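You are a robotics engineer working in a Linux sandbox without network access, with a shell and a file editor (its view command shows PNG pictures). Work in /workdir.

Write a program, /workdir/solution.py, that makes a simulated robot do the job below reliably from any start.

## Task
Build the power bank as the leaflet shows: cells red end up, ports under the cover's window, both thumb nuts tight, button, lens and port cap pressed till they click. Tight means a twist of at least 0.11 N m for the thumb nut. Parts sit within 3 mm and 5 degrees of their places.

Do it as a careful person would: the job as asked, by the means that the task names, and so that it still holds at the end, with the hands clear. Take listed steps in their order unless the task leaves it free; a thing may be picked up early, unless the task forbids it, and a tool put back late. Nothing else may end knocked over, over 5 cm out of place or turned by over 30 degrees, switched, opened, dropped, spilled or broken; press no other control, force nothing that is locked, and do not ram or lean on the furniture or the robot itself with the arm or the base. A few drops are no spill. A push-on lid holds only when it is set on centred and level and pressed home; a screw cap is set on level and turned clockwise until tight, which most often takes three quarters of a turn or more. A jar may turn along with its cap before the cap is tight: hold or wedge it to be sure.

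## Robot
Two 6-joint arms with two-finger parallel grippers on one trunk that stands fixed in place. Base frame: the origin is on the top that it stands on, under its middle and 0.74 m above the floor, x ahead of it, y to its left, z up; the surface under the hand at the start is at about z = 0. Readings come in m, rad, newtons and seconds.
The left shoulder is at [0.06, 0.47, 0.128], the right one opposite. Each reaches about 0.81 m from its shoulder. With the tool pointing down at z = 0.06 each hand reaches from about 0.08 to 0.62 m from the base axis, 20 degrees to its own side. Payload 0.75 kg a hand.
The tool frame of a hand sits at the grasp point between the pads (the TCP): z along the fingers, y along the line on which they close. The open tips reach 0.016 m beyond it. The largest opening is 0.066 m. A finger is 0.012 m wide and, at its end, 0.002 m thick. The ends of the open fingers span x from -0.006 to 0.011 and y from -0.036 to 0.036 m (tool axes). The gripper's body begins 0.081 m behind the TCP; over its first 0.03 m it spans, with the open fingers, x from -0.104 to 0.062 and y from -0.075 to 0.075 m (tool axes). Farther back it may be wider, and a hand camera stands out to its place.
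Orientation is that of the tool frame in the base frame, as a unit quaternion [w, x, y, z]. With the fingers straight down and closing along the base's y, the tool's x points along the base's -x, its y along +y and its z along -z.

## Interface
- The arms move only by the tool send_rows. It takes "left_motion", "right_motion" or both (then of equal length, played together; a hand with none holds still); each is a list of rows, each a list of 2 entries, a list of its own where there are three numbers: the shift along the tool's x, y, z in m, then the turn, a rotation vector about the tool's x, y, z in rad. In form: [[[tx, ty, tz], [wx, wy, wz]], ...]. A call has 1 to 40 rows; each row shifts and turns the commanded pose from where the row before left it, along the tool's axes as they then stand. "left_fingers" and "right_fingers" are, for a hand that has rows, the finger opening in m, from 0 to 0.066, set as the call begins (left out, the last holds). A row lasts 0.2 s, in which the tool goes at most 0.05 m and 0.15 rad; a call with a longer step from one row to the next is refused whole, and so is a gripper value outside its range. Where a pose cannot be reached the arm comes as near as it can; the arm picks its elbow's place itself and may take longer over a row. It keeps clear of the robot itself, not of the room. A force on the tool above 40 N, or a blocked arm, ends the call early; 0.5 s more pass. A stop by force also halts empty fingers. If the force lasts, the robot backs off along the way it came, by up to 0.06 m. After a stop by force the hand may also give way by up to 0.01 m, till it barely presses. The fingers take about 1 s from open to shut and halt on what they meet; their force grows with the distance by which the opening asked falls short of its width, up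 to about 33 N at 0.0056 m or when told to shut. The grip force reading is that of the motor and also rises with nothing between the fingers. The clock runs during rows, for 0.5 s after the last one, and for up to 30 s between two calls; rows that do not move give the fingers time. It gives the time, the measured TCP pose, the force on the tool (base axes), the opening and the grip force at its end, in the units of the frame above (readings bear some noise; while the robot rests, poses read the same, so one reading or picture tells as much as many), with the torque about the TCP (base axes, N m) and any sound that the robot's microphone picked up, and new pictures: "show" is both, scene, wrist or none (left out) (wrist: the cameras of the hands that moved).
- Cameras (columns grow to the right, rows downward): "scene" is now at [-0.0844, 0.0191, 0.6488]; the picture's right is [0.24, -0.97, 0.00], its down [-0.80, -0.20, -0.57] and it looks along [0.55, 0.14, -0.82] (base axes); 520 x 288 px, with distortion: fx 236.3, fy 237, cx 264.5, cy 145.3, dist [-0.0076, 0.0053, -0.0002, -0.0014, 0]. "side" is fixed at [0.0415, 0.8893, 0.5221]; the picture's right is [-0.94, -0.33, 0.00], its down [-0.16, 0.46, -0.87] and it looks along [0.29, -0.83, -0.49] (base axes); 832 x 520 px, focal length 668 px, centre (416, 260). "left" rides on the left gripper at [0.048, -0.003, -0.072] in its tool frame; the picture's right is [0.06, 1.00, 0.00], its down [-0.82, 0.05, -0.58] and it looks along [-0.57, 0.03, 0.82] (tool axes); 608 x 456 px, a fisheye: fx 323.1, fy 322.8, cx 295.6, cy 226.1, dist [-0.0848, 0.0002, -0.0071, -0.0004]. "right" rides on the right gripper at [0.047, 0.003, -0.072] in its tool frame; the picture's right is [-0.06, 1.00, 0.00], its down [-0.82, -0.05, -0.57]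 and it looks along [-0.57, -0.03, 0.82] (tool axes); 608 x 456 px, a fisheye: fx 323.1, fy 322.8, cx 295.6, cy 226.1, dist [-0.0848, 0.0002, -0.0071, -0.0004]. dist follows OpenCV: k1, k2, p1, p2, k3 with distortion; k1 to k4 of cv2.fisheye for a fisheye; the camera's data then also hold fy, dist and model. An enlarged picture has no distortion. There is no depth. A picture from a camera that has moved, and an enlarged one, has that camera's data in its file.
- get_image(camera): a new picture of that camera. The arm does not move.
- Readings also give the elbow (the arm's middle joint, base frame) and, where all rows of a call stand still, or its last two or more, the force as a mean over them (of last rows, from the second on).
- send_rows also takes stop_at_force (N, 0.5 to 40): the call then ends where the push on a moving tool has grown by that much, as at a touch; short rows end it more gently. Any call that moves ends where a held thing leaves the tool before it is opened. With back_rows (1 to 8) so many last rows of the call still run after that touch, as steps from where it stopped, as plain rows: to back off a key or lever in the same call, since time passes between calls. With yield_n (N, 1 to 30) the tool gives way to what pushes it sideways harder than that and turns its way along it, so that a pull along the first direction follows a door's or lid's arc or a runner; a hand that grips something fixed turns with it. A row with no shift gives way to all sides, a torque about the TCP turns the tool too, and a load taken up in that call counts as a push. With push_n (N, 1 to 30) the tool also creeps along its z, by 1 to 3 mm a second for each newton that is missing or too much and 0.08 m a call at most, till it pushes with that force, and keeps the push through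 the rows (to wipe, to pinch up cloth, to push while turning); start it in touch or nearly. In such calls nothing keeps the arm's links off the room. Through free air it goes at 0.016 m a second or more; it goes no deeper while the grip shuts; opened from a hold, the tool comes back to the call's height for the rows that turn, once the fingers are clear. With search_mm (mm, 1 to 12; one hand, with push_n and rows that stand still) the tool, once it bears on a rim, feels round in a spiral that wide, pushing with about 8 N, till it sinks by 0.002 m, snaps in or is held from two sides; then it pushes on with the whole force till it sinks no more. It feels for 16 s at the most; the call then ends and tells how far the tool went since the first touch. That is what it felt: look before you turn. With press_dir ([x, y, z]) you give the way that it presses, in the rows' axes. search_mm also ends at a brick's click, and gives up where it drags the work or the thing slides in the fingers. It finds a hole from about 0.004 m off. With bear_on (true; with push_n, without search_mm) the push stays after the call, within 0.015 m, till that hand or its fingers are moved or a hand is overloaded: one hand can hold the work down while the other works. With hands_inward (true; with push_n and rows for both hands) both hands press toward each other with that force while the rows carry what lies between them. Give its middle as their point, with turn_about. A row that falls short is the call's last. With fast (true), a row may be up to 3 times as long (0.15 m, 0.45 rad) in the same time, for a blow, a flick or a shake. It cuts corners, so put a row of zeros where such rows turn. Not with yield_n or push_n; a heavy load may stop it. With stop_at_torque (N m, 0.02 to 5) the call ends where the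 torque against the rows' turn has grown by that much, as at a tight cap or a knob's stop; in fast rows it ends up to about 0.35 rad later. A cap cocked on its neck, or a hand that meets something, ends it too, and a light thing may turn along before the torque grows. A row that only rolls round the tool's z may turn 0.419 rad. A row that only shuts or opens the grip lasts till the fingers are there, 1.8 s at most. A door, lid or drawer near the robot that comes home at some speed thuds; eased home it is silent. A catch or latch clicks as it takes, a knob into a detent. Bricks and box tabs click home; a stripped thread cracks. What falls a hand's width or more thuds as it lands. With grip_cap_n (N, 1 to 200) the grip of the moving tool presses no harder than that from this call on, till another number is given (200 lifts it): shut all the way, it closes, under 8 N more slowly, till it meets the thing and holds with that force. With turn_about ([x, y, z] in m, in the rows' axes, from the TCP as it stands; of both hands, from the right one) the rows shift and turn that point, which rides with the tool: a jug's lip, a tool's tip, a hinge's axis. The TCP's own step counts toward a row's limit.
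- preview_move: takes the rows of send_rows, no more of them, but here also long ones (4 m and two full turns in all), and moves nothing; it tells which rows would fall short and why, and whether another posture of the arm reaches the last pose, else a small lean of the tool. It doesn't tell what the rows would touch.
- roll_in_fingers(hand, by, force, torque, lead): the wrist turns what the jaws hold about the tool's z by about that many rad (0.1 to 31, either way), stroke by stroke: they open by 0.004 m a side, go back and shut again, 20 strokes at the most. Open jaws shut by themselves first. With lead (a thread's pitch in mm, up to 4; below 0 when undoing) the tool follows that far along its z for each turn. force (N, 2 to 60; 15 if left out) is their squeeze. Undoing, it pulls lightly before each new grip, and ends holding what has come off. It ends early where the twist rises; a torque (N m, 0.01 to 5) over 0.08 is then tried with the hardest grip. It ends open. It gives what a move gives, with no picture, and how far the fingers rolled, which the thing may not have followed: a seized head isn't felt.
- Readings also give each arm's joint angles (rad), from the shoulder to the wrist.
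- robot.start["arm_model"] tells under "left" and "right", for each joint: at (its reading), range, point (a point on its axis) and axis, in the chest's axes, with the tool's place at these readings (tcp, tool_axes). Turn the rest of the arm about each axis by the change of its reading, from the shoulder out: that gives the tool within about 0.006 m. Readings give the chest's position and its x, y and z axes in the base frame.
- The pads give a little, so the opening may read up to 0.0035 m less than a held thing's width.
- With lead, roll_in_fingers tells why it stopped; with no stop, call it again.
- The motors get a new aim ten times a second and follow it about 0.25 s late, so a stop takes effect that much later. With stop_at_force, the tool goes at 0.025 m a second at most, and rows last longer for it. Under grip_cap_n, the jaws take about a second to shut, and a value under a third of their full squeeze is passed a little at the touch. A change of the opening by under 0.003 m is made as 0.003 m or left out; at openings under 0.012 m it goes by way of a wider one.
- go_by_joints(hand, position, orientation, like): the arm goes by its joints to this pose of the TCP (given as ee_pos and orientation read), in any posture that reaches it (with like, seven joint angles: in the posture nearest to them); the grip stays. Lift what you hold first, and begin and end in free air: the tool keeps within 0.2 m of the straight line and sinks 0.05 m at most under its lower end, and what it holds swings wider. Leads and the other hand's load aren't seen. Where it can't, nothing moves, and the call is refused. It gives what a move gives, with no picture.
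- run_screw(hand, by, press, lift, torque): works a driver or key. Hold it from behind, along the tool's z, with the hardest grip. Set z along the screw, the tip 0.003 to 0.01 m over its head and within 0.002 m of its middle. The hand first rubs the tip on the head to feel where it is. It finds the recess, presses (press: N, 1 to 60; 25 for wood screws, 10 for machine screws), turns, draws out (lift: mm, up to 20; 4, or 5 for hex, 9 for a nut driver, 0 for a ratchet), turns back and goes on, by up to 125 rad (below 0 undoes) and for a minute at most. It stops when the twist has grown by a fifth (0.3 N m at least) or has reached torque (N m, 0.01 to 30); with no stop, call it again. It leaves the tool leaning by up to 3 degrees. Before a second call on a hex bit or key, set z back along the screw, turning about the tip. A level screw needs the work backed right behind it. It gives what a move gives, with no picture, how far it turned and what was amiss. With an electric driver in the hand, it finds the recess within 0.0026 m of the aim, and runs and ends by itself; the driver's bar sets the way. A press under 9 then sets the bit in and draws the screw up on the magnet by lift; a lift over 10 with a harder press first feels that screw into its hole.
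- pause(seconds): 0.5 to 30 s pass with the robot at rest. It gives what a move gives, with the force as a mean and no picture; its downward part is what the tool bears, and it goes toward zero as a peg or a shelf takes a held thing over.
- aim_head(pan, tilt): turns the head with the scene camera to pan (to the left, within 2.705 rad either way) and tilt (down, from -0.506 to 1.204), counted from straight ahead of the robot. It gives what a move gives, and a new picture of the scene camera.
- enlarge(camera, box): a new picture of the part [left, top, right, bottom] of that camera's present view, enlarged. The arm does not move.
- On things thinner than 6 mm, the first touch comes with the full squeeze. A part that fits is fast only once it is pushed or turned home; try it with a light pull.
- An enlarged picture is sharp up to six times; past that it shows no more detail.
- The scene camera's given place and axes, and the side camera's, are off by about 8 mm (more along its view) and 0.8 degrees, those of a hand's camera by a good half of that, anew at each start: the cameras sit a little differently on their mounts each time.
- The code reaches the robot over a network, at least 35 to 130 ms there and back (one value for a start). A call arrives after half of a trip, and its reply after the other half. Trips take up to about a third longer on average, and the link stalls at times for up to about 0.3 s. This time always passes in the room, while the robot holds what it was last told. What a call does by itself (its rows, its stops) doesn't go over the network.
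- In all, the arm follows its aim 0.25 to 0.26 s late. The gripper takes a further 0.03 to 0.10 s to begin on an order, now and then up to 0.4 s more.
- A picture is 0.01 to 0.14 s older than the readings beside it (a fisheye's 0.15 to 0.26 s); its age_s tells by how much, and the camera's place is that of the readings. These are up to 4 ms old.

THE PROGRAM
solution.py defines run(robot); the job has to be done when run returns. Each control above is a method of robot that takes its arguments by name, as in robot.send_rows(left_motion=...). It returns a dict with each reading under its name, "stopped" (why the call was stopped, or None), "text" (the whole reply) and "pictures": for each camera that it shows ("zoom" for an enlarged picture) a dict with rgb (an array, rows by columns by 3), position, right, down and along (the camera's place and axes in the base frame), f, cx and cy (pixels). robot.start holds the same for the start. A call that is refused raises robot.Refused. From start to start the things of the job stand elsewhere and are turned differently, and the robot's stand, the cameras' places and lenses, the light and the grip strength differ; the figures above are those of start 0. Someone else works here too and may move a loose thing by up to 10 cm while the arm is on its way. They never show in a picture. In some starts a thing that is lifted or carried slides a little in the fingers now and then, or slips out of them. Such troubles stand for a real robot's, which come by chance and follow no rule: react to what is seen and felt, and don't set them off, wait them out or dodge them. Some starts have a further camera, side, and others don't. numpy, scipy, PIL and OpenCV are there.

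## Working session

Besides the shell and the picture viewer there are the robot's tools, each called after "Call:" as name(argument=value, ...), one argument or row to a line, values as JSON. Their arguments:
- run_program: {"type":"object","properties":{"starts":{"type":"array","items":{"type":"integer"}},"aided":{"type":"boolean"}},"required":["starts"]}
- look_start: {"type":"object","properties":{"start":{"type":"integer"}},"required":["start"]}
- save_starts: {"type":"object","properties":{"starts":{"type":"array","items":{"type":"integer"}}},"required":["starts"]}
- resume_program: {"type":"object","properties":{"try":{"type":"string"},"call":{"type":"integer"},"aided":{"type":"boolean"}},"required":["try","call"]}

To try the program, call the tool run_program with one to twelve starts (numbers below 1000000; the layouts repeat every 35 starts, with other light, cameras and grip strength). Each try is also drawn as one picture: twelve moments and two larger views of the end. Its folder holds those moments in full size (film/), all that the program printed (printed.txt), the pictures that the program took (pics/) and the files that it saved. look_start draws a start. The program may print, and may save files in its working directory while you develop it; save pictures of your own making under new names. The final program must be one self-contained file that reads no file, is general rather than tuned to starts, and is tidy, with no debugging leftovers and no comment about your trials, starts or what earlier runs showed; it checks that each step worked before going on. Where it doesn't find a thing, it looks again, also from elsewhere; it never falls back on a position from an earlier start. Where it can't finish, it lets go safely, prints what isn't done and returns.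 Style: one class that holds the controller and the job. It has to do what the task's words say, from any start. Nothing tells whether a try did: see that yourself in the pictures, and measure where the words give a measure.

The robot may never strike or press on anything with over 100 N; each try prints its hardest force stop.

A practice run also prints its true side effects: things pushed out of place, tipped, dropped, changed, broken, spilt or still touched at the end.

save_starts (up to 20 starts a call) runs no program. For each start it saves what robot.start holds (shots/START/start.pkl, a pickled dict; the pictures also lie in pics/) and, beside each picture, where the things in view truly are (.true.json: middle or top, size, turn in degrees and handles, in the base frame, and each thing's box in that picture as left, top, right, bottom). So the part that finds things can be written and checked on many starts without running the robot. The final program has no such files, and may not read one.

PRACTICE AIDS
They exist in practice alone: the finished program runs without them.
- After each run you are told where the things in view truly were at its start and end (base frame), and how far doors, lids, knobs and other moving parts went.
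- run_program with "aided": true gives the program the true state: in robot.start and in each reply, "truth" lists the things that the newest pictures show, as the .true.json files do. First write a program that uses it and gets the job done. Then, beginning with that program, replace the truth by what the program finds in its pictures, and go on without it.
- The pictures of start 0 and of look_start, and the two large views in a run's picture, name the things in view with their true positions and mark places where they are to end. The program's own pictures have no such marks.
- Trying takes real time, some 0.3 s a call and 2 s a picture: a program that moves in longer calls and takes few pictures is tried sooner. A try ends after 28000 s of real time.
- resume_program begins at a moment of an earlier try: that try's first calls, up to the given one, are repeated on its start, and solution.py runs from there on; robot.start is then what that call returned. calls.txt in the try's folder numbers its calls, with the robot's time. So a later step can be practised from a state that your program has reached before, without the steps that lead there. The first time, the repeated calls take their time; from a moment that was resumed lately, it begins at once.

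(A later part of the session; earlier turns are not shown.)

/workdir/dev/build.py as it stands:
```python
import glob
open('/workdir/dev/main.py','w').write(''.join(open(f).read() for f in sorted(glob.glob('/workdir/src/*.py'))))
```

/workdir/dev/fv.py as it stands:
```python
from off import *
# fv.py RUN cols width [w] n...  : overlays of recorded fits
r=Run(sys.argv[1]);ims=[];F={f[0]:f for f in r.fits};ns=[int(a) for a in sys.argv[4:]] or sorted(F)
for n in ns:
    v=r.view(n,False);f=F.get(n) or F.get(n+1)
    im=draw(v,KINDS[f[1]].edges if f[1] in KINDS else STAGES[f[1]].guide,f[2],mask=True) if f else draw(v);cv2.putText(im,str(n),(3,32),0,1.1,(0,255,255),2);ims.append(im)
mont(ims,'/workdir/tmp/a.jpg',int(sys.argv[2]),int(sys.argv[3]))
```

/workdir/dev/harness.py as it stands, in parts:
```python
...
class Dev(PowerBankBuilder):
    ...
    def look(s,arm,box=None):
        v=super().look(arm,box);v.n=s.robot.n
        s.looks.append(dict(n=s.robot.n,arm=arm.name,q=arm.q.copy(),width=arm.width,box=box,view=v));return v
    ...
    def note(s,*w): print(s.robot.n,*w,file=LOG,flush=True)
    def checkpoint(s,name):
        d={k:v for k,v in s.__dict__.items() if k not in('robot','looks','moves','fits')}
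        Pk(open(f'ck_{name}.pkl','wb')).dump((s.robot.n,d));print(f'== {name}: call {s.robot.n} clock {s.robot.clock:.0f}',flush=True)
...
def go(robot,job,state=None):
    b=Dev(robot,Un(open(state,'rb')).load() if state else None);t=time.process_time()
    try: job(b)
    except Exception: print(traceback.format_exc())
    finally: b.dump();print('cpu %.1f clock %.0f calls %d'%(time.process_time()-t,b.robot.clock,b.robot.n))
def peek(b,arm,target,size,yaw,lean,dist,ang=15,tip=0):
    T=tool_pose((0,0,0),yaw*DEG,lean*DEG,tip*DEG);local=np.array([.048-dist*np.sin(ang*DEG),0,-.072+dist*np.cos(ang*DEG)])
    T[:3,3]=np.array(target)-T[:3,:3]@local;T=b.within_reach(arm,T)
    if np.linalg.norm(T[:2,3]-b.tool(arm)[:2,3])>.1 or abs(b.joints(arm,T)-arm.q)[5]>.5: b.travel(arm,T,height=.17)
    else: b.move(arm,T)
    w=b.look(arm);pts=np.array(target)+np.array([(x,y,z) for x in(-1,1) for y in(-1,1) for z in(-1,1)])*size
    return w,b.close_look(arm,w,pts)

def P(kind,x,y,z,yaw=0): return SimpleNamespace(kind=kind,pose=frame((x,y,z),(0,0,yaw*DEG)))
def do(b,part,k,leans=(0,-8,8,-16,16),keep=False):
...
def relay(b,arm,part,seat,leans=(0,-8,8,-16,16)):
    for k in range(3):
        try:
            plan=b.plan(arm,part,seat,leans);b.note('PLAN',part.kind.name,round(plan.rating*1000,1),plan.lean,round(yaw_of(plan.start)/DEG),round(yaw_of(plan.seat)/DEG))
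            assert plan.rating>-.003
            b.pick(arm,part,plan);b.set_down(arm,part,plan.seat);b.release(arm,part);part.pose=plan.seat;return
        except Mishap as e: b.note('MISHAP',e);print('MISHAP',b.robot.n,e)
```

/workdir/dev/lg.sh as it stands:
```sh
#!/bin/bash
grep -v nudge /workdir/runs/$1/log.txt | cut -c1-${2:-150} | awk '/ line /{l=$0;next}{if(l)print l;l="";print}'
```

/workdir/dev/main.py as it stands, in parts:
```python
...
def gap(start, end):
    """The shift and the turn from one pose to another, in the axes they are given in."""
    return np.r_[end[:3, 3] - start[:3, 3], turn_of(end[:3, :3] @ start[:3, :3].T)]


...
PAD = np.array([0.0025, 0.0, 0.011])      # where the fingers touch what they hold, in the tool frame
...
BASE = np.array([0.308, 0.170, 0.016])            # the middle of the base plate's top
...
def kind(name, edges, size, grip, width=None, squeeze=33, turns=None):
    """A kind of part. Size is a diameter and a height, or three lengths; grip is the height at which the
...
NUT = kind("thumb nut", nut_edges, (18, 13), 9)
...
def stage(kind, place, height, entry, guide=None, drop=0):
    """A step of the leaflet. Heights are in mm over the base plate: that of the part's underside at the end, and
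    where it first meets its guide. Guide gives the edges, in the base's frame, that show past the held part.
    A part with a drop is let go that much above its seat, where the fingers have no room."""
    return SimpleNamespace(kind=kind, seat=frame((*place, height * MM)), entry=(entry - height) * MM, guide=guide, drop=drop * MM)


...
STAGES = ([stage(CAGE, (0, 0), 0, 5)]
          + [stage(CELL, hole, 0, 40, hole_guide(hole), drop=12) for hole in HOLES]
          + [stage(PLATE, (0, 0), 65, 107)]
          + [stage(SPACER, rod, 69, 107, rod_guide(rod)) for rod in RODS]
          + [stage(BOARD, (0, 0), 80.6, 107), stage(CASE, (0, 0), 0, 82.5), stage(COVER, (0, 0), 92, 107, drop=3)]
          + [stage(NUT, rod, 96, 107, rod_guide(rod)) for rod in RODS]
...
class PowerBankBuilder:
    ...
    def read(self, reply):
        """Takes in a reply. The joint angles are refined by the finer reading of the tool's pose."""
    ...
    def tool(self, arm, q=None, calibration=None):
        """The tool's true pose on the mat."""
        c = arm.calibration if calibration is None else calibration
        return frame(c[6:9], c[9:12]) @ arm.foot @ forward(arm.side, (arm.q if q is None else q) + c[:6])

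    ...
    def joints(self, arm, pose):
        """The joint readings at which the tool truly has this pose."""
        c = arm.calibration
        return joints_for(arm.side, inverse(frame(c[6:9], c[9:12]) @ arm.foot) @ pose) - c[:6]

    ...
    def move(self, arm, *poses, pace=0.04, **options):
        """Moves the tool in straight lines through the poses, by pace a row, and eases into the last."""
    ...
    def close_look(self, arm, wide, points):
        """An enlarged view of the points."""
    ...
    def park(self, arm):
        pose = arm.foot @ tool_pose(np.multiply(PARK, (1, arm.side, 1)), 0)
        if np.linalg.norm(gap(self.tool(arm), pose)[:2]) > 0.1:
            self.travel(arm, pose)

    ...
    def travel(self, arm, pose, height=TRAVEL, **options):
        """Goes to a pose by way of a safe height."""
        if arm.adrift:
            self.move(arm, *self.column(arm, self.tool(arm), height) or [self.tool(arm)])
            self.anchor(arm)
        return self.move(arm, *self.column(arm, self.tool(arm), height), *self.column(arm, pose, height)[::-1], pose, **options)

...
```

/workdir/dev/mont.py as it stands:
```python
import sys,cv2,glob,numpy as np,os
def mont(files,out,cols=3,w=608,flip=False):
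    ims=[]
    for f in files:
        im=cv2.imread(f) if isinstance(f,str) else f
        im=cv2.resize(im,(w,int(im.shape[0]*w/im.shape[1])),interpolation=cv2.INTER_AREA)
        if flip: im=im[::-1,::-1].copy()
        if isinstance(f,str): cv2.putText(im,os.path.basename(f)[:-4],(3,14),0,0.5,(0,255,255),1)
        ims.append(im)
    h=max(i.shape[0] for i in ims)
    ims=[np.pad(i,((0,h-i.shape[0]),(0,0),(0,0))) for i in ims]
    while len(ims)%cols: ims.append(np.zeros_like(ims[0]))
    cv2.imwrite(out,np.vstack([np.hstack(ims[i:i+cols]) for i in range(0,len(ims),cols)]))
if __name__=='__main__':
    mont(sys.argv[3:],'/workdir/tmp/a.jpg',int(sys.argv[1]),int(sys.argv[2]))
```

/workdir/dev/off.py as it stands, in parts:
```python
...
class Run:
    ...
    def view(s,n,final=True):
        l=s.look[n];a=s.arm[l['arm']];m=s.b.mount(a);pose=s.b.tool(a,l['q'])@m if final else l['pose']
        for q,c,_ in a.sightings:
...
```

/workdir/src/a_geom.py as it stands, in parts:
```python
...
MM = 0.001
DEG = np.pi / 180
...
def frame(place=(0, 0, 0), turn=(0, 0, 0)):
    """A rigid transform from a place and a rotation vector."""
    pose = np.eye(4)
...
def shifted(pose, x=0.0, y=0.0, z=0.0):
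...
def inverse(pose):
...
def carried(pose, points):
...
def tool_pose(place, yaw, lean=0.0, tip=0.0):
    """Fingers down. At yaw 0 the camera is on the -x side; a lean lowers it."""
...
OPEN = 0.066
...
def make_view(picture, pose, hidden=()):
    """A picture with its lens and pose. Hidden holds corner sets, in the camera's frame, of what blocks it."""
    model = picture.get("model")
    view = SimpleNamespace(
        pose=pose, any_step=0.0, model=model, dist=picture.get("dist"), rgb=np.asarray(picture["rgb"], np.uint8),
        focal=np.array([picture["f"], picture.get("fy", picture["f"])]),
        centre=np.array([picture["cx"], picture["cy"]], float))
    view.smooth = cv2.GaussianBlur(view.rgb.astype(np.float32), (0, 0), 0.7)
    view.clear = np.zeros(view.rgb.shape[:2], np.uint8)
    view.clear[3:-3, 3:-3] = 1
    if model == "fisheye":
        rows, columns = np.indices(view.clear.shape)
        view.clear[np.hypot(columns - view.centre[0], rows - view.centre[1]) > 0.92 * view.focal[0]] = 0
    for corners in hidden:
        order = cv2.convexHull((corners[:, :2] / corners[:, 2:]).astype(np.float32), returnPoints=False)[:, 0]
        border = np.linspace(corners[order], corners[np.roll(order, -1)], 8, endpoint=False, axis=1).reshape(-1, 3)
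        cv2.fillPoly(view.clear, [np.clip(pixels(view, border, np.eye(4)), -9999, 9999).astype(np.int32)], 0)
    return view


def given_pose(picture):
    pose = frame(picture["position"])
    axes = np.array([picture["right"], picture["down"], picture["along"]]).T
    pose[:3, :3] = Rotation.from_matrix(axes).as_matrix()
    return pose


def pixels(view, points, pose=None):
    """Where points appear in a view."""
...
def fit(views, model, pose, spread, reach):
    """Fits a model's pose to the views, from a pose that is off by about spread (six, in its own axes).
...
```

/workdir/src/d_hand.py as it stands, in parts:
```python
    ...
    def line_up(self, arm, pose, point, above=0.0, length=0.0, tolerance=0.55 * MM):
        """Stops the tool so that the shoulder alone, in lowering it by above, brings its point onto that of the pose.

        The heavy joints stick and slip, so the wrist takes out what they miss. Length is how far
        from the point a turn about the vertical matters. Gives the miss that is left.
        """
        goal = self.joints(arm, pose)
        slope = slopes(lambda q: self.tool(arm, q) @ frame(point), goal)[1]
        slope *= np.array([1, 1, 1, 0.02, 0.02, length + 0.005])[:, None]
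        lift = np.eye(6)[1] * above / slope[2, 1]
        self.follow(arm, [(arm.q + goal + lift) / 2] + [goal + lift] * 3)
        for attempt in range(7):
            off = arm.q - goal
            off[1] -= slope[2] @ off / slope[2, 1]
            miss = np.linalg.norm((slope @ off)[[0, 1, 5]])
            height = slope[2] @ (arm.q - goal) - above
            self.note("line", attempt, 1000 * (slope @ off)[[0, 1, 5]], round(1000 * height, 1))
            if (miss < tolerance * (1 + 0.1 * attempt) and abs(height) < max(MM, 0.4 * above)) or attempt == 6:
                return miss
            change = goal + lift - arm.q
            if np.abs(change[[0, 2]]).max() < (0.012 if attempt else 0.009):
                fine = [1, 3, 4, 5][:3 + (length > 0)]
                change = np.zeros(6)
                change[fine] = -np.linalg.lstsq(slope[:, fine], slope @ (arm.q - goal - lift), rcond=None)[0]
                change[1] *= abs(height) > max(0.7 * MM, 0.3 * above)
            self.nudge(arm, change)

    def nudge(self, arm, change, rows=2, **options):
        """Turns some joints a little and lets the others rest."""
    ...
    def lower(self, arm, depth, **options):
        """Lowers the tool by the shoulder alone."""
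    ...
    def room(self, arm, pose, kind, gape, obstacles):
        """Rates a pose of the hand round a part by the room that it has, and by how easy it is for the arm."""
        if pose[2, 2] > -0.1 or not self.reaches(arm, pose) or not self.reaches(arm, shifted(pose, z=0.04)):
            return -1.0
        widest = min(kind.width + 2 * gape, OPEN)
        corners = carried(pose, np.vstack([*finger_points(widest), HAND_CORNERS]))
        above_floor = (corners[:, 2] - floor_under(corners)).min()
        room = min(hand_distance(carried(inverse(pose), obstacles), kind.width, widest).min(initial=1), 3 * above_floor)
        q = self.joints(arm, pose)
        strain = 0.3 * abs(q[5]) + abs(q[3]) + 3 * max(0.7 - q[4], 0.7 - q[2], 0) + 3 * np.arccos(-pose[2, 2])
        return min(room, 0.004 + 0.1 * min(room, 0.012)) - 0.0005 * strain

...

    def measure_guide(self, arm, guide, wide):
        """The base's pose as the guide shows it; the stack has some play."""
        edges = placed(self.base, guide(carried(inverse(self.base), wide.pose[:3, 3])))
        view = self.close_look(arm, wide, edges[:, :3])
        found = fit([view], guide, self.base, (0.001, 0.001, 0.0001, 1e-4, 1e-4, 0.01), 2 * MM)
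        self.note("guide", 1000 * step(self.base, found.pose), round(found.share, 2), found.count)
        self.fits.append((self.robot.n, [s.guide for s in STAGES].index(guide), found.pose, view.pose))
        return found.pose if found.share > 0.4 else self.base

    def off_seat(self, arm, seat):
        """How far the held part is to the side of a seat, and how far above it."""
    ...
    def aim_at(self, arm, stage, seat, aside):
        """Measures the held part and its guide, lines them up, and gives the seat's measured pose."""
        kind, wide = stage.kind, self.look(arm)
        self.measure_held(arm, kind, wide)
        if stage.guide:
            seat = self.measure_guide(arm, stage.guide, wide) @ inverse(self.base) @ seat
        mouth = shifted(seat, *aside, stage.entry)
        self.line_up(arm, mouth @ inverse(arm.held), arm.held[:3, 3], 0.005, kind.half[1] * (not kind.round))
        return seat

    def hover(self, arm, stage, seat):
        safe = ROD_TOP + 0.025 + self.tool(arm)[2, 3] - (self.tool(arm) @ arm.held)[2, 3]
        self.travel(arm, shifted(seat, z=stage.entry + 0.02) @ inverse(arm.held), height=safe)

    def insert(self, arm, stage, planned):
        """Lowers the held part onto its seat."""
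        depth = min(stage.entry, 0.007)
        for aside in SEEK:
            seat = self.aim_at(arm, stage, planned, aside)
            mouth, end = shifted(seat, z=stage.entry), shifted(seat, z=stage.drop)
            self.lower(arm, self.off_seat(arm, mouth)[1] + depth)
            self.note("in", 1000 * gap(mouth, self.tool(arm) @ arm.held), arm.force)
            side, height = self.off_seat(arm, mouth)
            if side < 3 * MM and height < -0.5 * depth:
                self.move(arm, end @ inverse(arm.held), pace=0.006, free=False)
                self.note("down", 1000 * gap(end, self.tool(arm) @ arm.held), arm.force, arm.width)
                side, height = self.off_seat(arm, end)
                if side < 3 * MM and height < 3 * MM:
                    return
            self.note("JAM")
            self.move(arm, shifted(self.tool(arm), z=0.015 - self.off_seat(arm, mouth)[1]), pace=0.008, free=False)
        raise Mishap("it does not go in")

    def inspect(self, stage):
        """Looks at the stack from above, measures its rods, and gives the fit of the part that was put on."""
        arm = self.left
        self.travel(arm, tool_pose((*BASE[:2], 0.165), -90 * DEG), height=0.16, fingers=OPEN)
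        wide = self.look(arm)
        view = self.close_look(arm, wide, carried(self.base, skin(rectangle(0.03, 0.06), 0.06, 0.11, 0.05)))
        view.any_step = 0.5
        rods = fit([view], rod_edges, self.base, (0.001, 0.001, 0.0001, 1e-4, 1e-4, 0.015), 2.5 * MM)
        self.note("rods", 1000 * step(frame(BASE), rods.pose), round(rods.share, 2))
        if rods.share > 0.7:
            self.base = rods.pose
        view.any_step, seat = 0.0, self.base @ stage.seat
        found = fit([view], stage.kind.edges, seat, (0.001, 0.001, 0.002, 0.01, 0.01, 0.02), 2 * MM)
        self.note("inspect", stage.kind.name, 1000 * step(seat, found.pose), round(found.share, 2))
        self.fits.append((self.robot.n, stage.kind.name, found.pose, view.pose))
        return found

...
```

View /workdir/runs/020_start0/film.png

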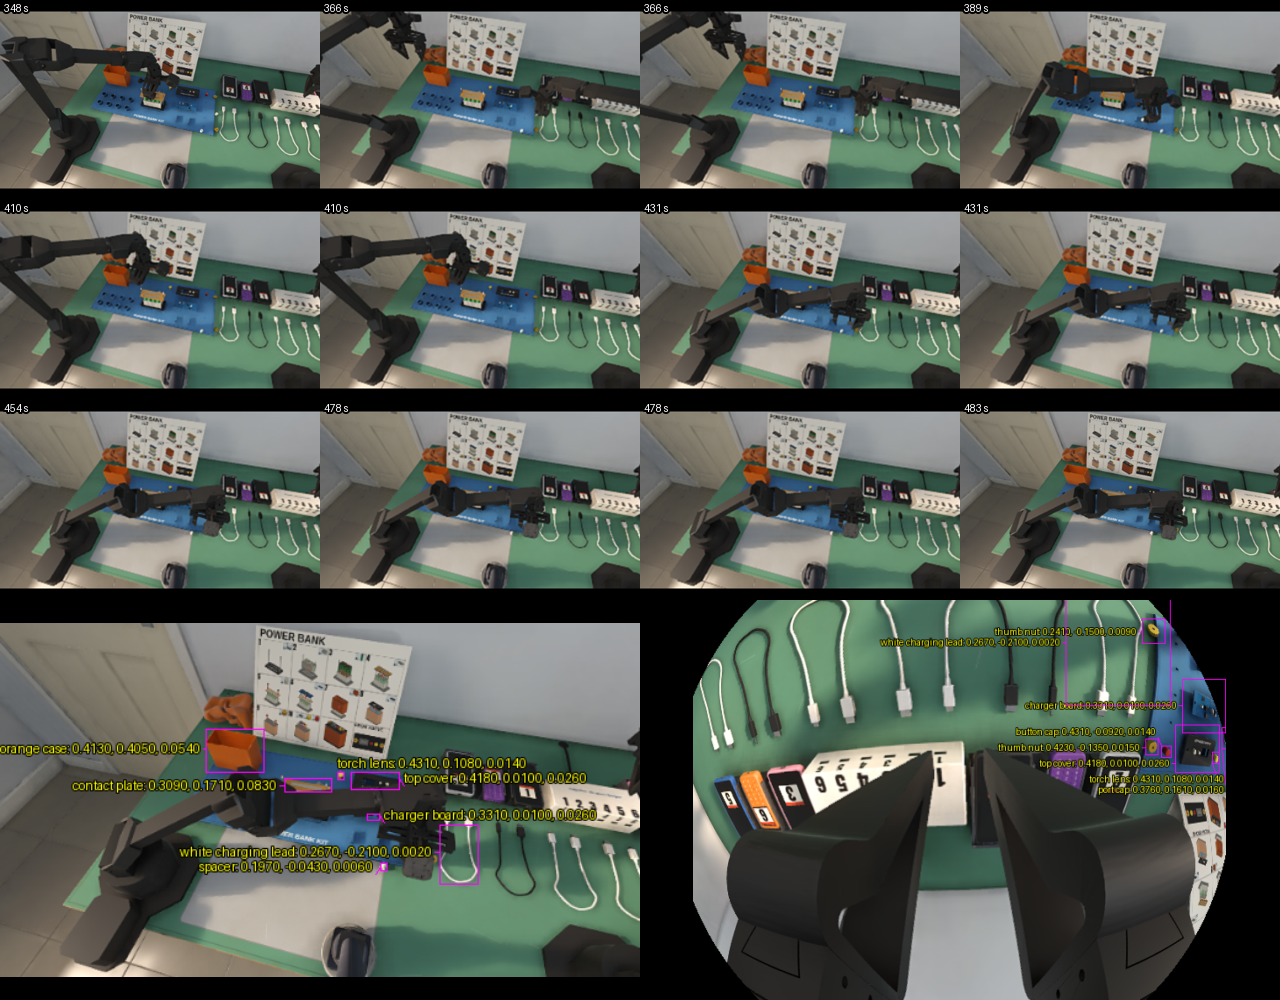

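```bash
cd /workdir/dev; python3 fv.py 020_start0 4 420 284 320 321 328 341 345 308 289; python3 - <<'E'
from off import *
r=Run('020_start0')
for m in r.moves:
    if 344<m['n']<355: print(m['n'],m['q']*1000,(m['aims'][-1]-m['q'])*1000,m['force'])
E
```

```text
346 [1228.34  998.88  549.52  156.87 1646.97 1266.76] [  4.35 -65.25  28.45   3.26 -20.43  -2.63] [ 11.6 -32.1   0.4]
347 [1230.96  971.18  606.    162.14 1588.21 1262.62] [  5.88 -72.61  39.18  -2.   -25.79  -2.79] [ 11.3 -31.5   2. ]
348 [1232.73  970.11  605.75  161.55 1579.44 1271.02] [  6.05 -73.45  41.23  -7.79 -31.45   3.24] [ 4.8 -8.5 -2.1]
349 [1235.85  967.35  612.64  151.36 1561.28 1260.16] [  2.94 -70.85  34.34  -0.02 -18.94  -3.67] [ 12.3 -33.    0.9]
350 [1228.18  966.41  612.55  158.66 1587.79 1272.34] [ -2.97 -70.13  34.43   3.81 -17.74   1.04] [ 0.7 -2.3 -4.6]
351 [1239.26  965.68  610.48  161.39 1562.59 1260.71] [  1.31 -68.94  36.5    1.08 -21.76  -6.41] [-2.5  7.9 -5.9]
352 [1227.48  965.52  602.47  156.77 1581.23 1267.55] [ -3.9  -69.27  44.51   0.07 -14.     3.09] [  9.  -26.4  -0.3]
353 [1234.89  963.85  611.08  161.32 1563.6  1258.02] [  4.75 -67.41  35.9    1.24 -19.03  -1.68] [  8.6 -24.9   0.1]
354 [1236.57  994.98  595.03  161.12 1558.68 1257.32] [  3.07  -5.68  23.42   1.44 -14.1   -0.98] [-3.9 14.8  8.5]
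```

View /workdir/tmp/a.jpg

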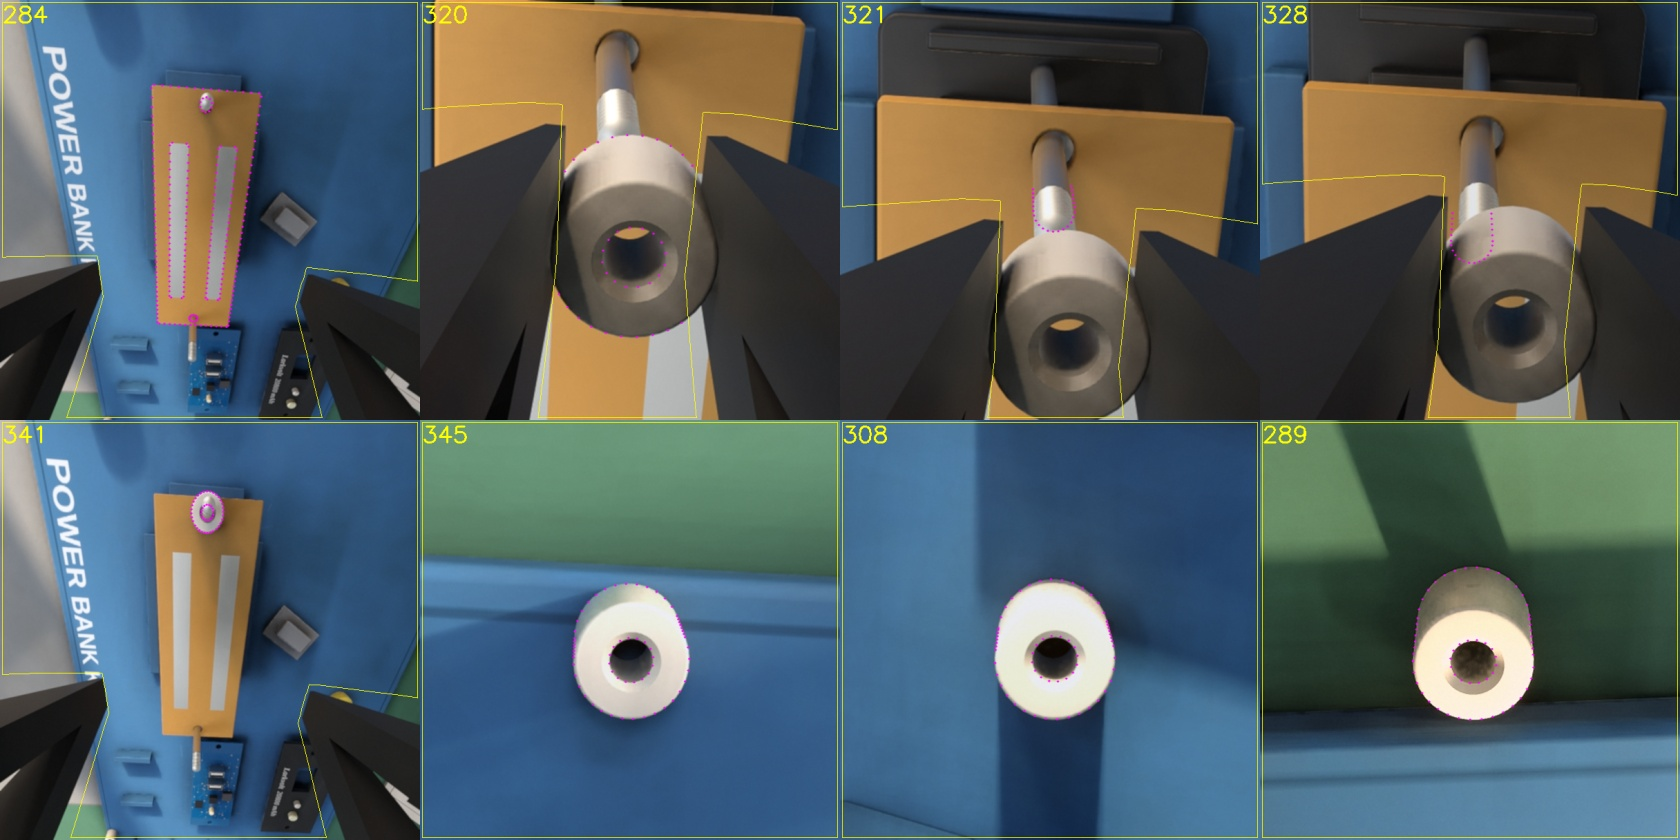

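```bash
cd /workdir; python3 - <<'E'
import re
s=open('src/d_hand.py').read()
old=s[s.index("            change = goal + lift - arm.q\n"):s.index("            self.nudge(arm, change)\n")]
new='''            change, fine = np.zeros(6), [1, 3, 4, 5][:3 + (length > 0)]
            change[fine] = np.linalg.lstsq(slope[:, fine], slope @ (goal + lift - arm.q), rcond=None)[0]
            tilt = np.linalg.norm(slope[3:5] @ (goal + lift - arm.q - change)) / 0.02
            change[1] *= abs(height) > max(0.7 * MM, 0.3 * above)
            if tilt > 0.018 + 0.004 * attempt:
                change = goal + lift - arm.q
'''
s=s.replace(old,new)
s=s.replace('''        view = self.close_look(arm, wide, edges[:, :3])
        found = fit([view], guide''','''        view = self.close_look(arm, wide, edges[:, :3])
        hide(view, carried(inverse(view.pose) @ self.tool(arm) @ arm.held, kind.skin * 1.05))
        found = fit([view], guide''')
s=s.replace('def measure_guide(self, arm, guide, wide):','def measure_guide(self, arm, kind, guide, wide):')
s=s.replace('self.measure_guide(arm, stage.guide, wide)','self.measure_guide(arm, kind, stage.guide, wide)')
s=s.replace("return found.pose if found.share > 0.4 else self.base","return found.pose if found.share > 0.6 and found.count > 15 else self.base")
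s=s.replace('''        self.travel(arm, shifted(seat, z=stage.entry + 0.02) @ inverse(arm.held), height=safe)''','''        self.travel(arm, self.overlook(arm, stage, seat), height=safe)''')
s=s.replace('''    def hover(self, arm, stage, seat):''','''    def overlook(self, arm, stage, seat):
        """The tool's pose over a seat from which the camera sees the guide beside the held part."""
        pose = shifted(seat, z=stage.entry + 0.02) @ inverse(arm.held)
        return shifted(pose, *(-pose[:2, 0] * (stage.guide is not None) * stage.kind.half[0]))

    def hover(self, arm, stage, seat):''')
s=s.replace('''            self.move(arm, shifted(self.tool(arm), z=0.015 - self.off_seat(arm, mouth)[1]), pace=0.008, free=False)''','''            self.move(arm, shifted(self.tool(arm), z=0.01 - self.off_seat(arm, mouth)[1]), pace=0.008, free=False)
            self.move(arm, self.overlook(arm, stage, planned))''')
s=s.replace("self.travel(arm, tool_pose((*BASE[:2], 0.165), -90 * DEG), height=0.16, fingers=OPEN)","self.travel(arm, tool_pose(BASE + (-0.025, 0, 0.14), 0, 10 * DEG), height=0.16, fingers=OPEN)")
s=s.replace('''        q = self.joints(arm, pose)
        strain =''','''        q = self.joints(arm, pose) + arm.calibration[:6]
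        room = min(room, 0.03 * (q[2] - 0.7))
        strain =''')
s=s.replace("3 * max(0.7 - q[4], 0.7 - q[2], 0)","3 * max(0.7 - q[4], 0)")
open('src/d_hand.py','w').write(s)
s=open('src/a_geom.py').read()
old=s[s.index("    for corners in hidden:\n"):s.index("def given_pose")]
new='''    for corners in hidden:
        hide(view, corners)
    return view


def hide(view, corners):
    """Masks out what lies behind the hull of these points of the camera's frame."""
    order = cv2.convexHull((corners[:, :2] / corners[:, 2:]).astype(np.float32), returnPoints=False)[:, 0]
    border = np.linspace(corners[order], corners[np.roll(order, -1)], 8, endpoint=False, axis=1).reshape(-1, 3)
    cv2.fillPoly(view.clear, [np.clip(pixels(view, border, np.eye(4)), -9999, 9999).astype(np.int32)], 0)


'''
s=s.replace(old,new)
open('src/a_geom.py','w').write(s)
E
python3 dev/build.py
cat > solution.py <<'E'
import sys; sys.path.insert(0,'/workdir/dev')
from harness import *
def job(b):
    L,R=b.left,b.right;b.base=frame(BASE)
    b.inspect(STAGES[9])
    for i,k in ((13,10),(14,11)):
        b.park(L)
        relay(b,R,b.parts[i],frame((.251,.01,.008)))
        b.park(R)
        do(b,b.parts[i],k)
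    b.checkpoint('spacers')
    do(b,b.parts[10],12)
    b.checkpoint('board')
    do(b,b.parts[12],13)
    b.checkpoint('case')
    do(b,b.parts[11],14,leans=(0,8,-8,16,-16,24))
    b.checkpoint('cover')
    peek(b,L,(.308,.17,.08),(.03,.06,.04),-20,40,.22)
def run(robot): go(robot,job,'/workdir/runs/016_start0/ck_plate.pkl')
E
```

```text
(no output)
```

Call:
resume_program(
  try="016_start0",
  call=280,
)

```text
start 0: the program ran to its end; ended at 605 s after 193 calls; force stops 0; side effects: none; picture: runs/021_start0/film.png
truly, at the start (base frame, m): cell cage middle [0.456, 0.183, 0.028], turned -122.0 degrees; cell middle [0.264, 0.478, 0.041], turned 172.0 degrees; cell middle [0.248, 0.39, 0.041], turned -90.0 degrees; cell middle [0.248, 0.34, 0.041], turned -90.0 degrees; cell middle [0.248, 0.29, 0.041], turned -90.0 degrees; cell middle [0.3, 0.44, 0.041], turned -90.0 degrees; cell middle [0.3, 0.39, 0.041], turned -90.0 degrees; cell middle [0.3, 0.34, 0.041], turned -90.0 degrees; cell middle [0.3, 0.29, 0.041], turned -90.0 degrees; contact plate middle [0.251, 0.01, 0.022], turned -90.0 degrees; spacer middle [0.325, -0.149, 0.006], turned -97.0 degrees; spacer middle [0.215, -0.084, 0.014], turned 175.0 degrees; charger board middle [0.331, 0.01, 0.026], turned -90.0 degrees; orange case middle [0.413, 0.405, 0.054], turned -90.0 degrees; top cover middle [0.418, 0.01, 0.026], turned -90.0 degrees; thumb nut middle [0.241, -0.15, 0.009], turned -64.0 degrees
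truly, at the end (base frame, m): cell cage middle [0.308, 0.17, 0.036], turned -90.0 degrees; cell middle [0.298, 0.201, 0.048], turned 52.0 degrees; cell middle [0.298, 0.18, 0.048], turned -124.0 degrees; cell middle [0.298, 0.159, 0.048], turned -125.0 degrees; cell middle [0.319, 0.201, 0.048], turned -124.0 degrees; contact plate middle [0.309, 0.17, 0.083], turned -90.0 degrees; spacer middle [0.308, 0.118, 0.091], turned 145.0 degrees; charger board middle [0.308, 0.169, 0.103], turned -90.0 degrees; orange case middle [0.308, 0.17, 0.062], turned -90.0 degrees; top cover middle [0.308, 0.17, 0.113], turned -90.0 degrees; thumb nut middle [0.241, -0.15, 0.009], turned -64.0 degrees; thumb nut middle [0.423, -0.135, 0.015], turned -153.0 degrees; button cap middle [0.431, -0.092, 0.014], turned -90.0 degrees; torch lens middle [0.431, 0.108, 0.014], turned -90.0 degrees; port cap middle [0.376, 0.161, 0.016], turned 149.0 degrees; foot plate middle [0.308, 0.17, 0.065], turned -90.0 degrees
== spacers: call 375 clock 481
== board: call 401 clock 514
MISHAP 412 it slipped out of the fingers
== case: call 443 clock 568
== cover: call 469 clock 602
cpu 3.3 clock 605 calls 473
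```

```bash
cd /workdir; dev/lg.sh 021_start0 | tail -80
```

```text
284 rods [0. 0. 0. 0. 0. 0.] 0.0
284 inspect plate [ 0.42  0.61 -0.57 -0.22 10.71 -0.01] 0.92
285 PLAN spacer 1.1 0 180 150
289 measure spacer [-0.26  0.16  0.45  2.26 -0.15  0.  ] 0.82 0.95
292 line 1 [ 0.71 -0.07  0.02] -1.1
293 at grip [-0.53 -1.86 -0.52 18.46 -2.02 -4.63]
294 shut 0.0106 33.1 [-0.1  -1.48  0.4  16.09  1.24 -4.88]
298 line 1 [-1.73  0.47 -0.07] -3.4
299 set [ -1.98   1.39   0.56  14.24  10.87 -14.45] [-0.7 -2.2  8.2]
302 PLAN spacer 3.3 -8 30 0
306 measure spacer [-0.49  2.02  0.16  0.82 -0.   -0.  ] 1.0 0.84
308 line 0 [ 0.46  0.1  -0.03] -2.1
309 at grip [-1.94 -0.73  2.18  1.21  0.84  5.15]
310 shut 0.0103 32.4 [-2.02 -0.89  2.16  1.32  0.5   5.31]
315 held spacer [ 0.39 -0.3  -0.43 16.67 -9.17  0.04] 0.83 pad [ 1.54  0.32 -1.79]
316 guide [-0.05 -0.75  0.02  0.    0.    0.28] 1.0 24
319 line 2 [-0.03  0.32  0.02] -0.1
320 in [-0.47  0.91 -6.2   6.03 24.19  1.88] [-3.4  4.3  0.4]
321 down [-0.02  0.33 -0.78  1.7  -0.04  6.41] [ 4.2 -2.  12.1] 0.0103
327 rods [0. 0. 0. 0. 0. 0.] 0.0
327 inspect spacer [-0.85 -0.12  0.68  1.42 -0.55 -0.  ] 0.77
328 PLAN spacer 3.3 0 150 150
332 measure spacer [0.23 0.01 0.44 2.21 0.15 0.  ] 0.95 0.92
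338 line 4 [-0.36  0.83  0.01] -1.2
339 at grip [-0.56  1.39  0.12  2.36 -4.59 -0.86]
340 shut 0.0103 33.4 [-0.61  1.44  0.29  2.33 -4.55 -0.9 ]
343 line 0 [-0.98  0.6  -0.01] -0.9
344 set [-0.07  2.1   0.12  7.83  1.66 -0.37] [ -7.  -17.5   2.7]
347 PLAN spacer 3.3 8 30 0
351 measure spacer [1.51 2.15 0.37 1.35 0.01 0.  ] 0.98 0.87
354 line 1 [-0.86  0.45 -0.03] 1.6
355 at grip [-0.23 -1.45 -0.24  6.26 -8.67  6.28]
356 shut 0.0106 32.9 [-0.24 -1.64  0.12  7.3  -8.4   5.74]
361 held spacer [ 0.22 -0.21 -0.08 36.45  5.61 -0.  ] 0.8 pad [-0.12  0.26 -0.  ]
362 guide [ 0.5  -0.29  0.02 -0.    0.    2.63] 0.96 24
367 line 4 [-0.14 -0.01  0.01] 1.4
368 in [-0.56  1.02 -5.24  7.21 22.94  3.13] [-2.1  4.   1.7]
369 down [ 0.18  0.54  0.2   1.09 -4.63 -9.51] [1.6 1.2 8.6] 0.0106
375 rods [0. 0. 0. 0. 0. 0.] 0.0
375 inspect spacer [-0.21  0.98  0.89 -4.2   3.07  0.  ] 0.89
375 PLAN board 6.5 0 0 0
379 measure board [ 0.42  0.57  0.23 -1.04  2.13 -1.48] 0.67 0.7
381 line 0 [-0.66 -0.49  0.03] -0.2
382 at grip [-2.19 -0.09 -0.46 -2.79 -8.08 -6.33]
383 shut 0.0429 33.0 [-1.86 -0.54  0.39  0.31 -4.76 -6.49]
388 held board [  0.05  -0.18  -4.09 -20.32   6.09  -0.35] 0.71 pad [1.76 0.05 3.68]
393 line 4 [-0.03 -0.62 -0.3 ] -0.7
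394 in [ 0.99 -0.21 -5.41 12.5  -1.13 -0.15] [-1.7  2.9  4.2]
395 down [ 0.01 -0.07  0.69  2.79  3.81  1.49] [ 2.7 -5.6 16.5] 0.0429
401 rods [0. 0. 0. 0. 0. 0.] 0.0
401 inspect board [-0.68 -0.17  0.75  7.14 -3.3   7.4 ] 0.79
401 PLAN case 6.5 0 0 0
405 measure case [ 0.22 -0.37 -0.23  0.06 -0.06  0.86] 0.92 0.9
408 line 1 [-0.74  0.46  0.03] -1.9
409 at grip [ -0.1   -0.12  -0.23 -11.67  -5.24  -6.17]
410 shut 0.0578 13.2 [  0.02  -0.1    0.41 -10.08  -4.33  -5.99]
  [411] stopped: stopped in row 4 (left hand): the held thing left the tool; the commanded pose is now the measured one
412 MISHAP it slipped out of the fingers
412 PLAN case 6.5 0 0 0
418 measure case [-1.96  0.31  0.18 -0.23 -0.3   2.68] 0.91 0.9
422 line 2 [-0.51 -0.1   0.04] 1.6
423 at grip [ -0.78   0.25  -0.5  -15.51 -10.19  -5.  ]
424 shut 0.0578 12.9 [ -0.71   0.     0.67 -11.63  -9.9   -5.34]
429 held case [ 0.15  0.02  0.23 -1.08  1.41  1.24] 0.89 pad [ 0.92  0.27 -0.92]
435 line 5 [-0.31 -0.69  0.01] -1.3
436 in [-0.02  1.2  -7.09 10.22  1.41 -0.88] [-1.5  2.2  0.5]
437 down [ 0.66 -0.08  2.75 -0.45  2.29  7.95] [ 2.5 -5.7 16.5] 0.0578
443 rods [0. 0. 0. 0. 0. 0.] 0.0
443 inspect case [ 0.42  0.35 -0.91 -1.55  6.76  5.15] 0.81
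443 PLAN cover 0.4 8 0 0
447 measure cover [ 0.31  0.16  0.86 -2.03 -1.78  0.49] 0.78 0.92
450 line 1 [ 0.46 -0.48 -0.01] 0.1
451 at grip [-0.33 -1.06  2.81  1.68 -3.69  2.09]
452 shut 0.0566 33.1 [-0.86 -0.61  2.87  1.92 -3.01  2.43]
457 held cover [  0.14  -0.63  -1.65  16.23 -10.02  -5.68] 0.89 pad [ 0.46  0.12 -1.15]
461 line 3 [-0.17 -0.09 -0.3 ] -0.6
462 in [ 0.18  0.43 -7.94  7.14 12.69 -3.66] [-4.7  3.9 -0.6]
463 down [ 0.97 -0.15  1.56 -0.19 -5.62  4.03] [10.6 -9.5  1.4] 0.0566
469 rods [0. 0. 0. 0. 0. 0.] 0.0
469 inspect cover [-0.39  0.24  0.83  0.25  5.52  3.49] 0.96
```

```bash
cd /workdir/dev; python3 fv.py 021_start0 4 400 284 316 375 379 388 401 429 443 447 457 469 473; grep -n "43[5-9]\|44[0-3]" ../runs/021_start0/log.txt | grep -v "^[0-9]*:[0-3][0-9][0-9] " | tail -12 | cut -c1-150
```

```text
126:435    nudge [ 0.   -0.    0.   -2.61  0.96  0.19] [-0.14 -0.22  1.08 -0.06 -1.33 -0.05]
127:435 line 5 [-0.31 -0.69  0.01] -1.3
128:436    nudge [ 0.   27.32  0.    0.    0.    0.  ] [ 0.12 26.38  1.7  -5.05  0.6  -0.34]
129:436 in [-0.02  1.2  -7.09 10.22  1.41 -0.88] [-1.5  2.2  0.5]
130:437 down [ 0.66 -0.08  2.75 -0.45  2.29  7.95] [ 2.5 -5.7 16.5] 0.0578
131:443 rods [0. 0. 0. 0. 0. 0.] 0.0
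132:443 inspect case [ 0.42  0.35 -0.91 -1.55  6.76  5.15] 0.81
133:443 PLAN cover 0.4 8 0 0
```

View /workdir/tmp/a.jpg

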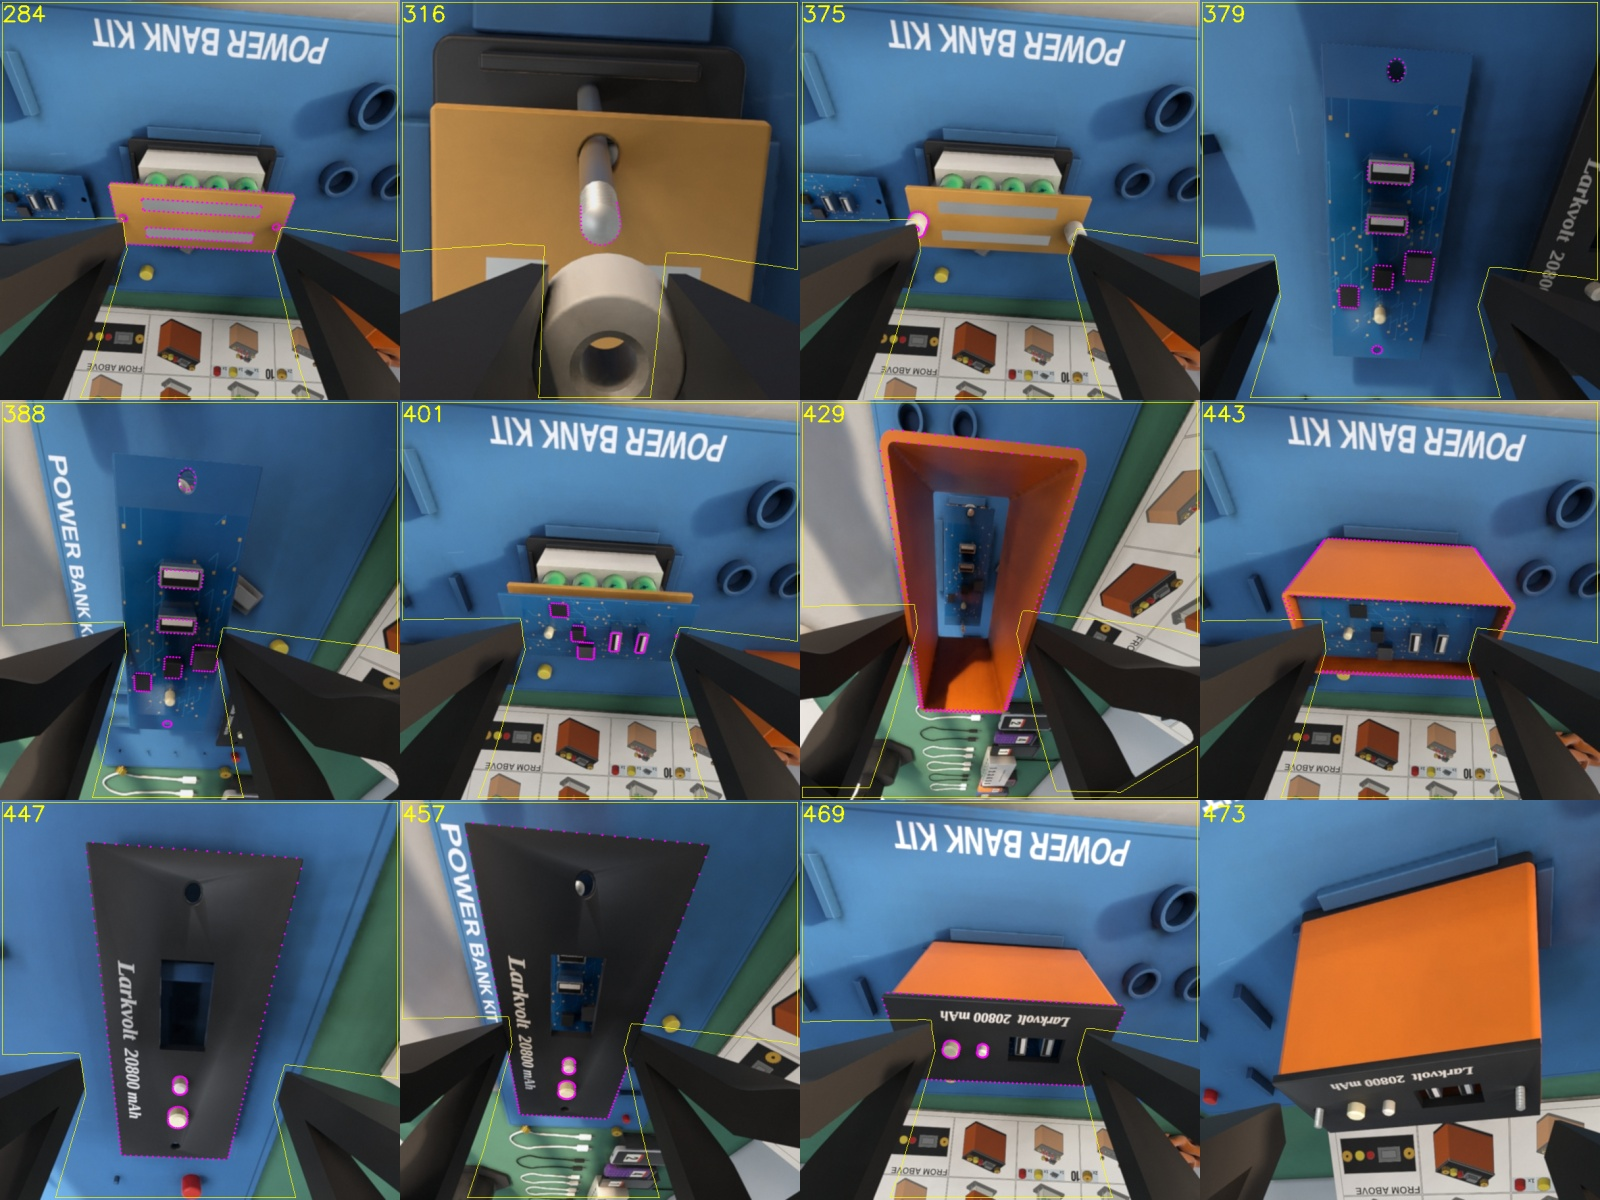

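```bash
cd /workdir; python3 - <<'E'
s=open('src/d_hand.py').read()
s=s.replace("tool_pose(BASE + (-0.025, 0, 0.14), 0, 10 * DEG)","tool_pose(BASE + (-0.005, 0, 0.16), 0, 24 * DEG)")
open('src/d_hand.py','w').write(s)
E
python3 dev/build.py
cat > solution.py <<'E'
import sys; sys.path.insert(0,'/workdir/dev')
from harness import *
def job(b):
    L,R=b.left,b.right
    b.inspect(STAGES[14])
    b.parts[15].pose=frame((.376,.161,.008),(0,0,59*DEG));b.parts[16].pose=frame((.431,.108,.008));b.parts[17].pose=frame((.431,-.092,.008))
    nut=P(NUT,.423,-.135,.008);b.parts.append(nut)
    b.park(L)
    relay(b,R,nut,frame((.251,.01,.008)))
    b.park(R)
    PAD[0]=0
    seat=do(b,nut,15,leans=(0,),keep=True);st=STAGES[15]
    b.checkpoint('nuthover')
    seat=b.aim_at(L,st,seat,(0,0))
    for k in range(4):
        b.lower(L,.005 if k else .008);b.note('low',1000*gap(seat,b.tool(L)@L.held),L.force)
        if L.force[2]>8: break
    w=b.look(L);b.close_look(L,w,carried(seat,NUT.skin*1.5))
    b.checkpoint('nuton')
    for k in range(2):
        r=b.read(b.robot.roll_in_fingers(hand='left',by=12,force=15,torque=.15,lead=.7));b.note('roll',1000*gap(seat,b.tool(L)@L.held),L.force,L.width,r['left_ft_torque']);print(r['text'][:600])
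        w=b.look(L);b.close_look(L,w,carried(seat,NUT.skin*1.5))
def run(robot): go(robot,job,'/workdir/runs/021_start0/ck_cover.pkl')
E
```

```text
(no output)
```

Call:
resume_program(
  try="021_start0",
  call=469,
)

```text
start 0: the program ran to its end; ended at 689 s after 54 calls; force stops 0; side effects: none; picture: runs/022_start0/film.png
truly, at the start (base frame, m): cell cage middle [0.456, 0.183, 0.028], turned -122.0 degrees; cell middle [0.264, 0.478, 0.041], turned 172.0 degrees; cell middle [0.248, 0.39, 0.041], turned -90.0 degrees; cell middle [0.248, 0.34, 0.041], turned -90.0 degrees; cell middle [0.248, 0.29, 0.041], turned -90.0 degrees; cell middle [0.3, 0.44, 0.041], turned -90.0 degrees; cell middle [0.3, 0.39, 0.041], turned -90.0 degrees; cell middle [0.3, 0.34, 0.041], turned -90.0 degrees; cell middle [0.3, 0.29, 0.041], turned -90.0 degrees; contact plate middle [0.251, 0.01, 0.022], turned -90.0 degrees; spacer middle [0.325, -0.149, 0.006], turned -97.0 degrees; spacer middle [0.215, -0.084, 0.014], turned 175.0 degrees; charger board middle [0.331, 0.01, 0.026], turned -90.0 degrees; orange case middle [0.413, 0.405, 0.054], turned -90.0 degrees; top cover middle [0.418, 0.01, 0.026], turned -90.0 degrees; thumb nut middle [0.241, -0.15, 0.009], turned -64.0 degrees
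truly, at the end (base frame, m): cell cage middle [0.308, 0.169, 0.036], turned -89.0 degrees; cell middle [0.297, 0.2, 0.048], turned 50.0 degrees; cell middle [0.297, 0.179, 0.048], turned -123.0 degrees; cell middle [0.297, 0.158, 0.048], turned -125.0 degrees; cell middle [0.298, 0.137, 0.048], turned -108.0 degrees; cell middle [0.318, 0.2, 0.048], turned -122.0 degrees; contact plate middle [0.308, 0.169, 0.083], turned -90.0 degrees; spacer middle [0.308, 0.221, 0.091], turned -158.0 degrees; spacer middle [0.308, 0.117, 0.091], turned 156.0 degrees; charger board middle [0.35, 0.143, 0.082], turned -146.0 degrees; orange case middle [0.498, 0.407, 0.035], turned -97.0 degrees; top cover middle [0.309, 0.168, 0.118], turned -90.0 degrees; thumb nut middle [0.241, -0.15, 0.009], turned -64.0 degrees; thumb nut middle [0.512, 0.13, 0.009], turned 61.0 degrees; button cap middle [0.431, -0.092, 0.014], turned -90.0 degrees; torch lens middle [0.431, 0.108, 0.014], turned -90.0 degrees
== nuthover: call 499 clock 649
== nuton: call 517 clock 665
clock: 686.6
left_ee_pos: [0.3078, 0.2258, 0.1467]
left_orientation: [0.015, 0.869, 0.494, 0.0]
left_ft_force: [1.7, -1.7, 0.7]
left_mean force: [1.18, -1.78, 0.92]
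left_ft_torque: [0.14, 0.04, 0.02]
left_grip_width: 0.0
left_grasp_force: 6.5
left_joint angles: [0.773, -0.019, 0.0, 1.871, 0.007, 1.262, -1.337]
left_elbow: [0.0982, 0.4331, 0.4291]
right_ee_pos: [0.3263, -0.4174, 0.248]
right_orientation: [-0.018, 0.031, 0.999, 0.027]
right_ft_force: [2.9, 1.3, 2.4]
right_mean force: [2.78, 0.53, 2.53]
right_ft_torque: [-0.07, 0.28, -0.04]
right_grip_width: 0.0239
right_grasp_force: 0.0
right_jo
clock: 688.8
left_ee_pos: [0.3078, 0.2259, 0.1466]
left_orientation: [0.015, 0.869, 0.494, 0.0]
left_ft_force: [0.9, -1.5, 0.9]
left_mean force: [0.98, -1.66, 0.55]
left_ft_torque: [0.09, 0.08, -0.04]
left_grip_width: 0.0
left_grasp_force: 6.0
left_joint angles: [0.773, -0.021, 0.0, 1.871, 0.007, 1.262, -1.337]
left_elbow: [0.0982, 0.4331, 0.4291]
right_ee_pos: [0.3262, -0.4174, 0.2479]
right_orientation: [-0.018, 0.031, 0.999, 0.028]
right_ft_force: [2.9, 0.6, 1.1]
right_mean force: [2.49, 0.53, 2.03]
right_ft_torque: [-0.02, 0.26, -0.04]
right_grip_width: 0.0239
right_grasp_force: 0.1
right_
cpu 0.7 clock 689 calls 523
```

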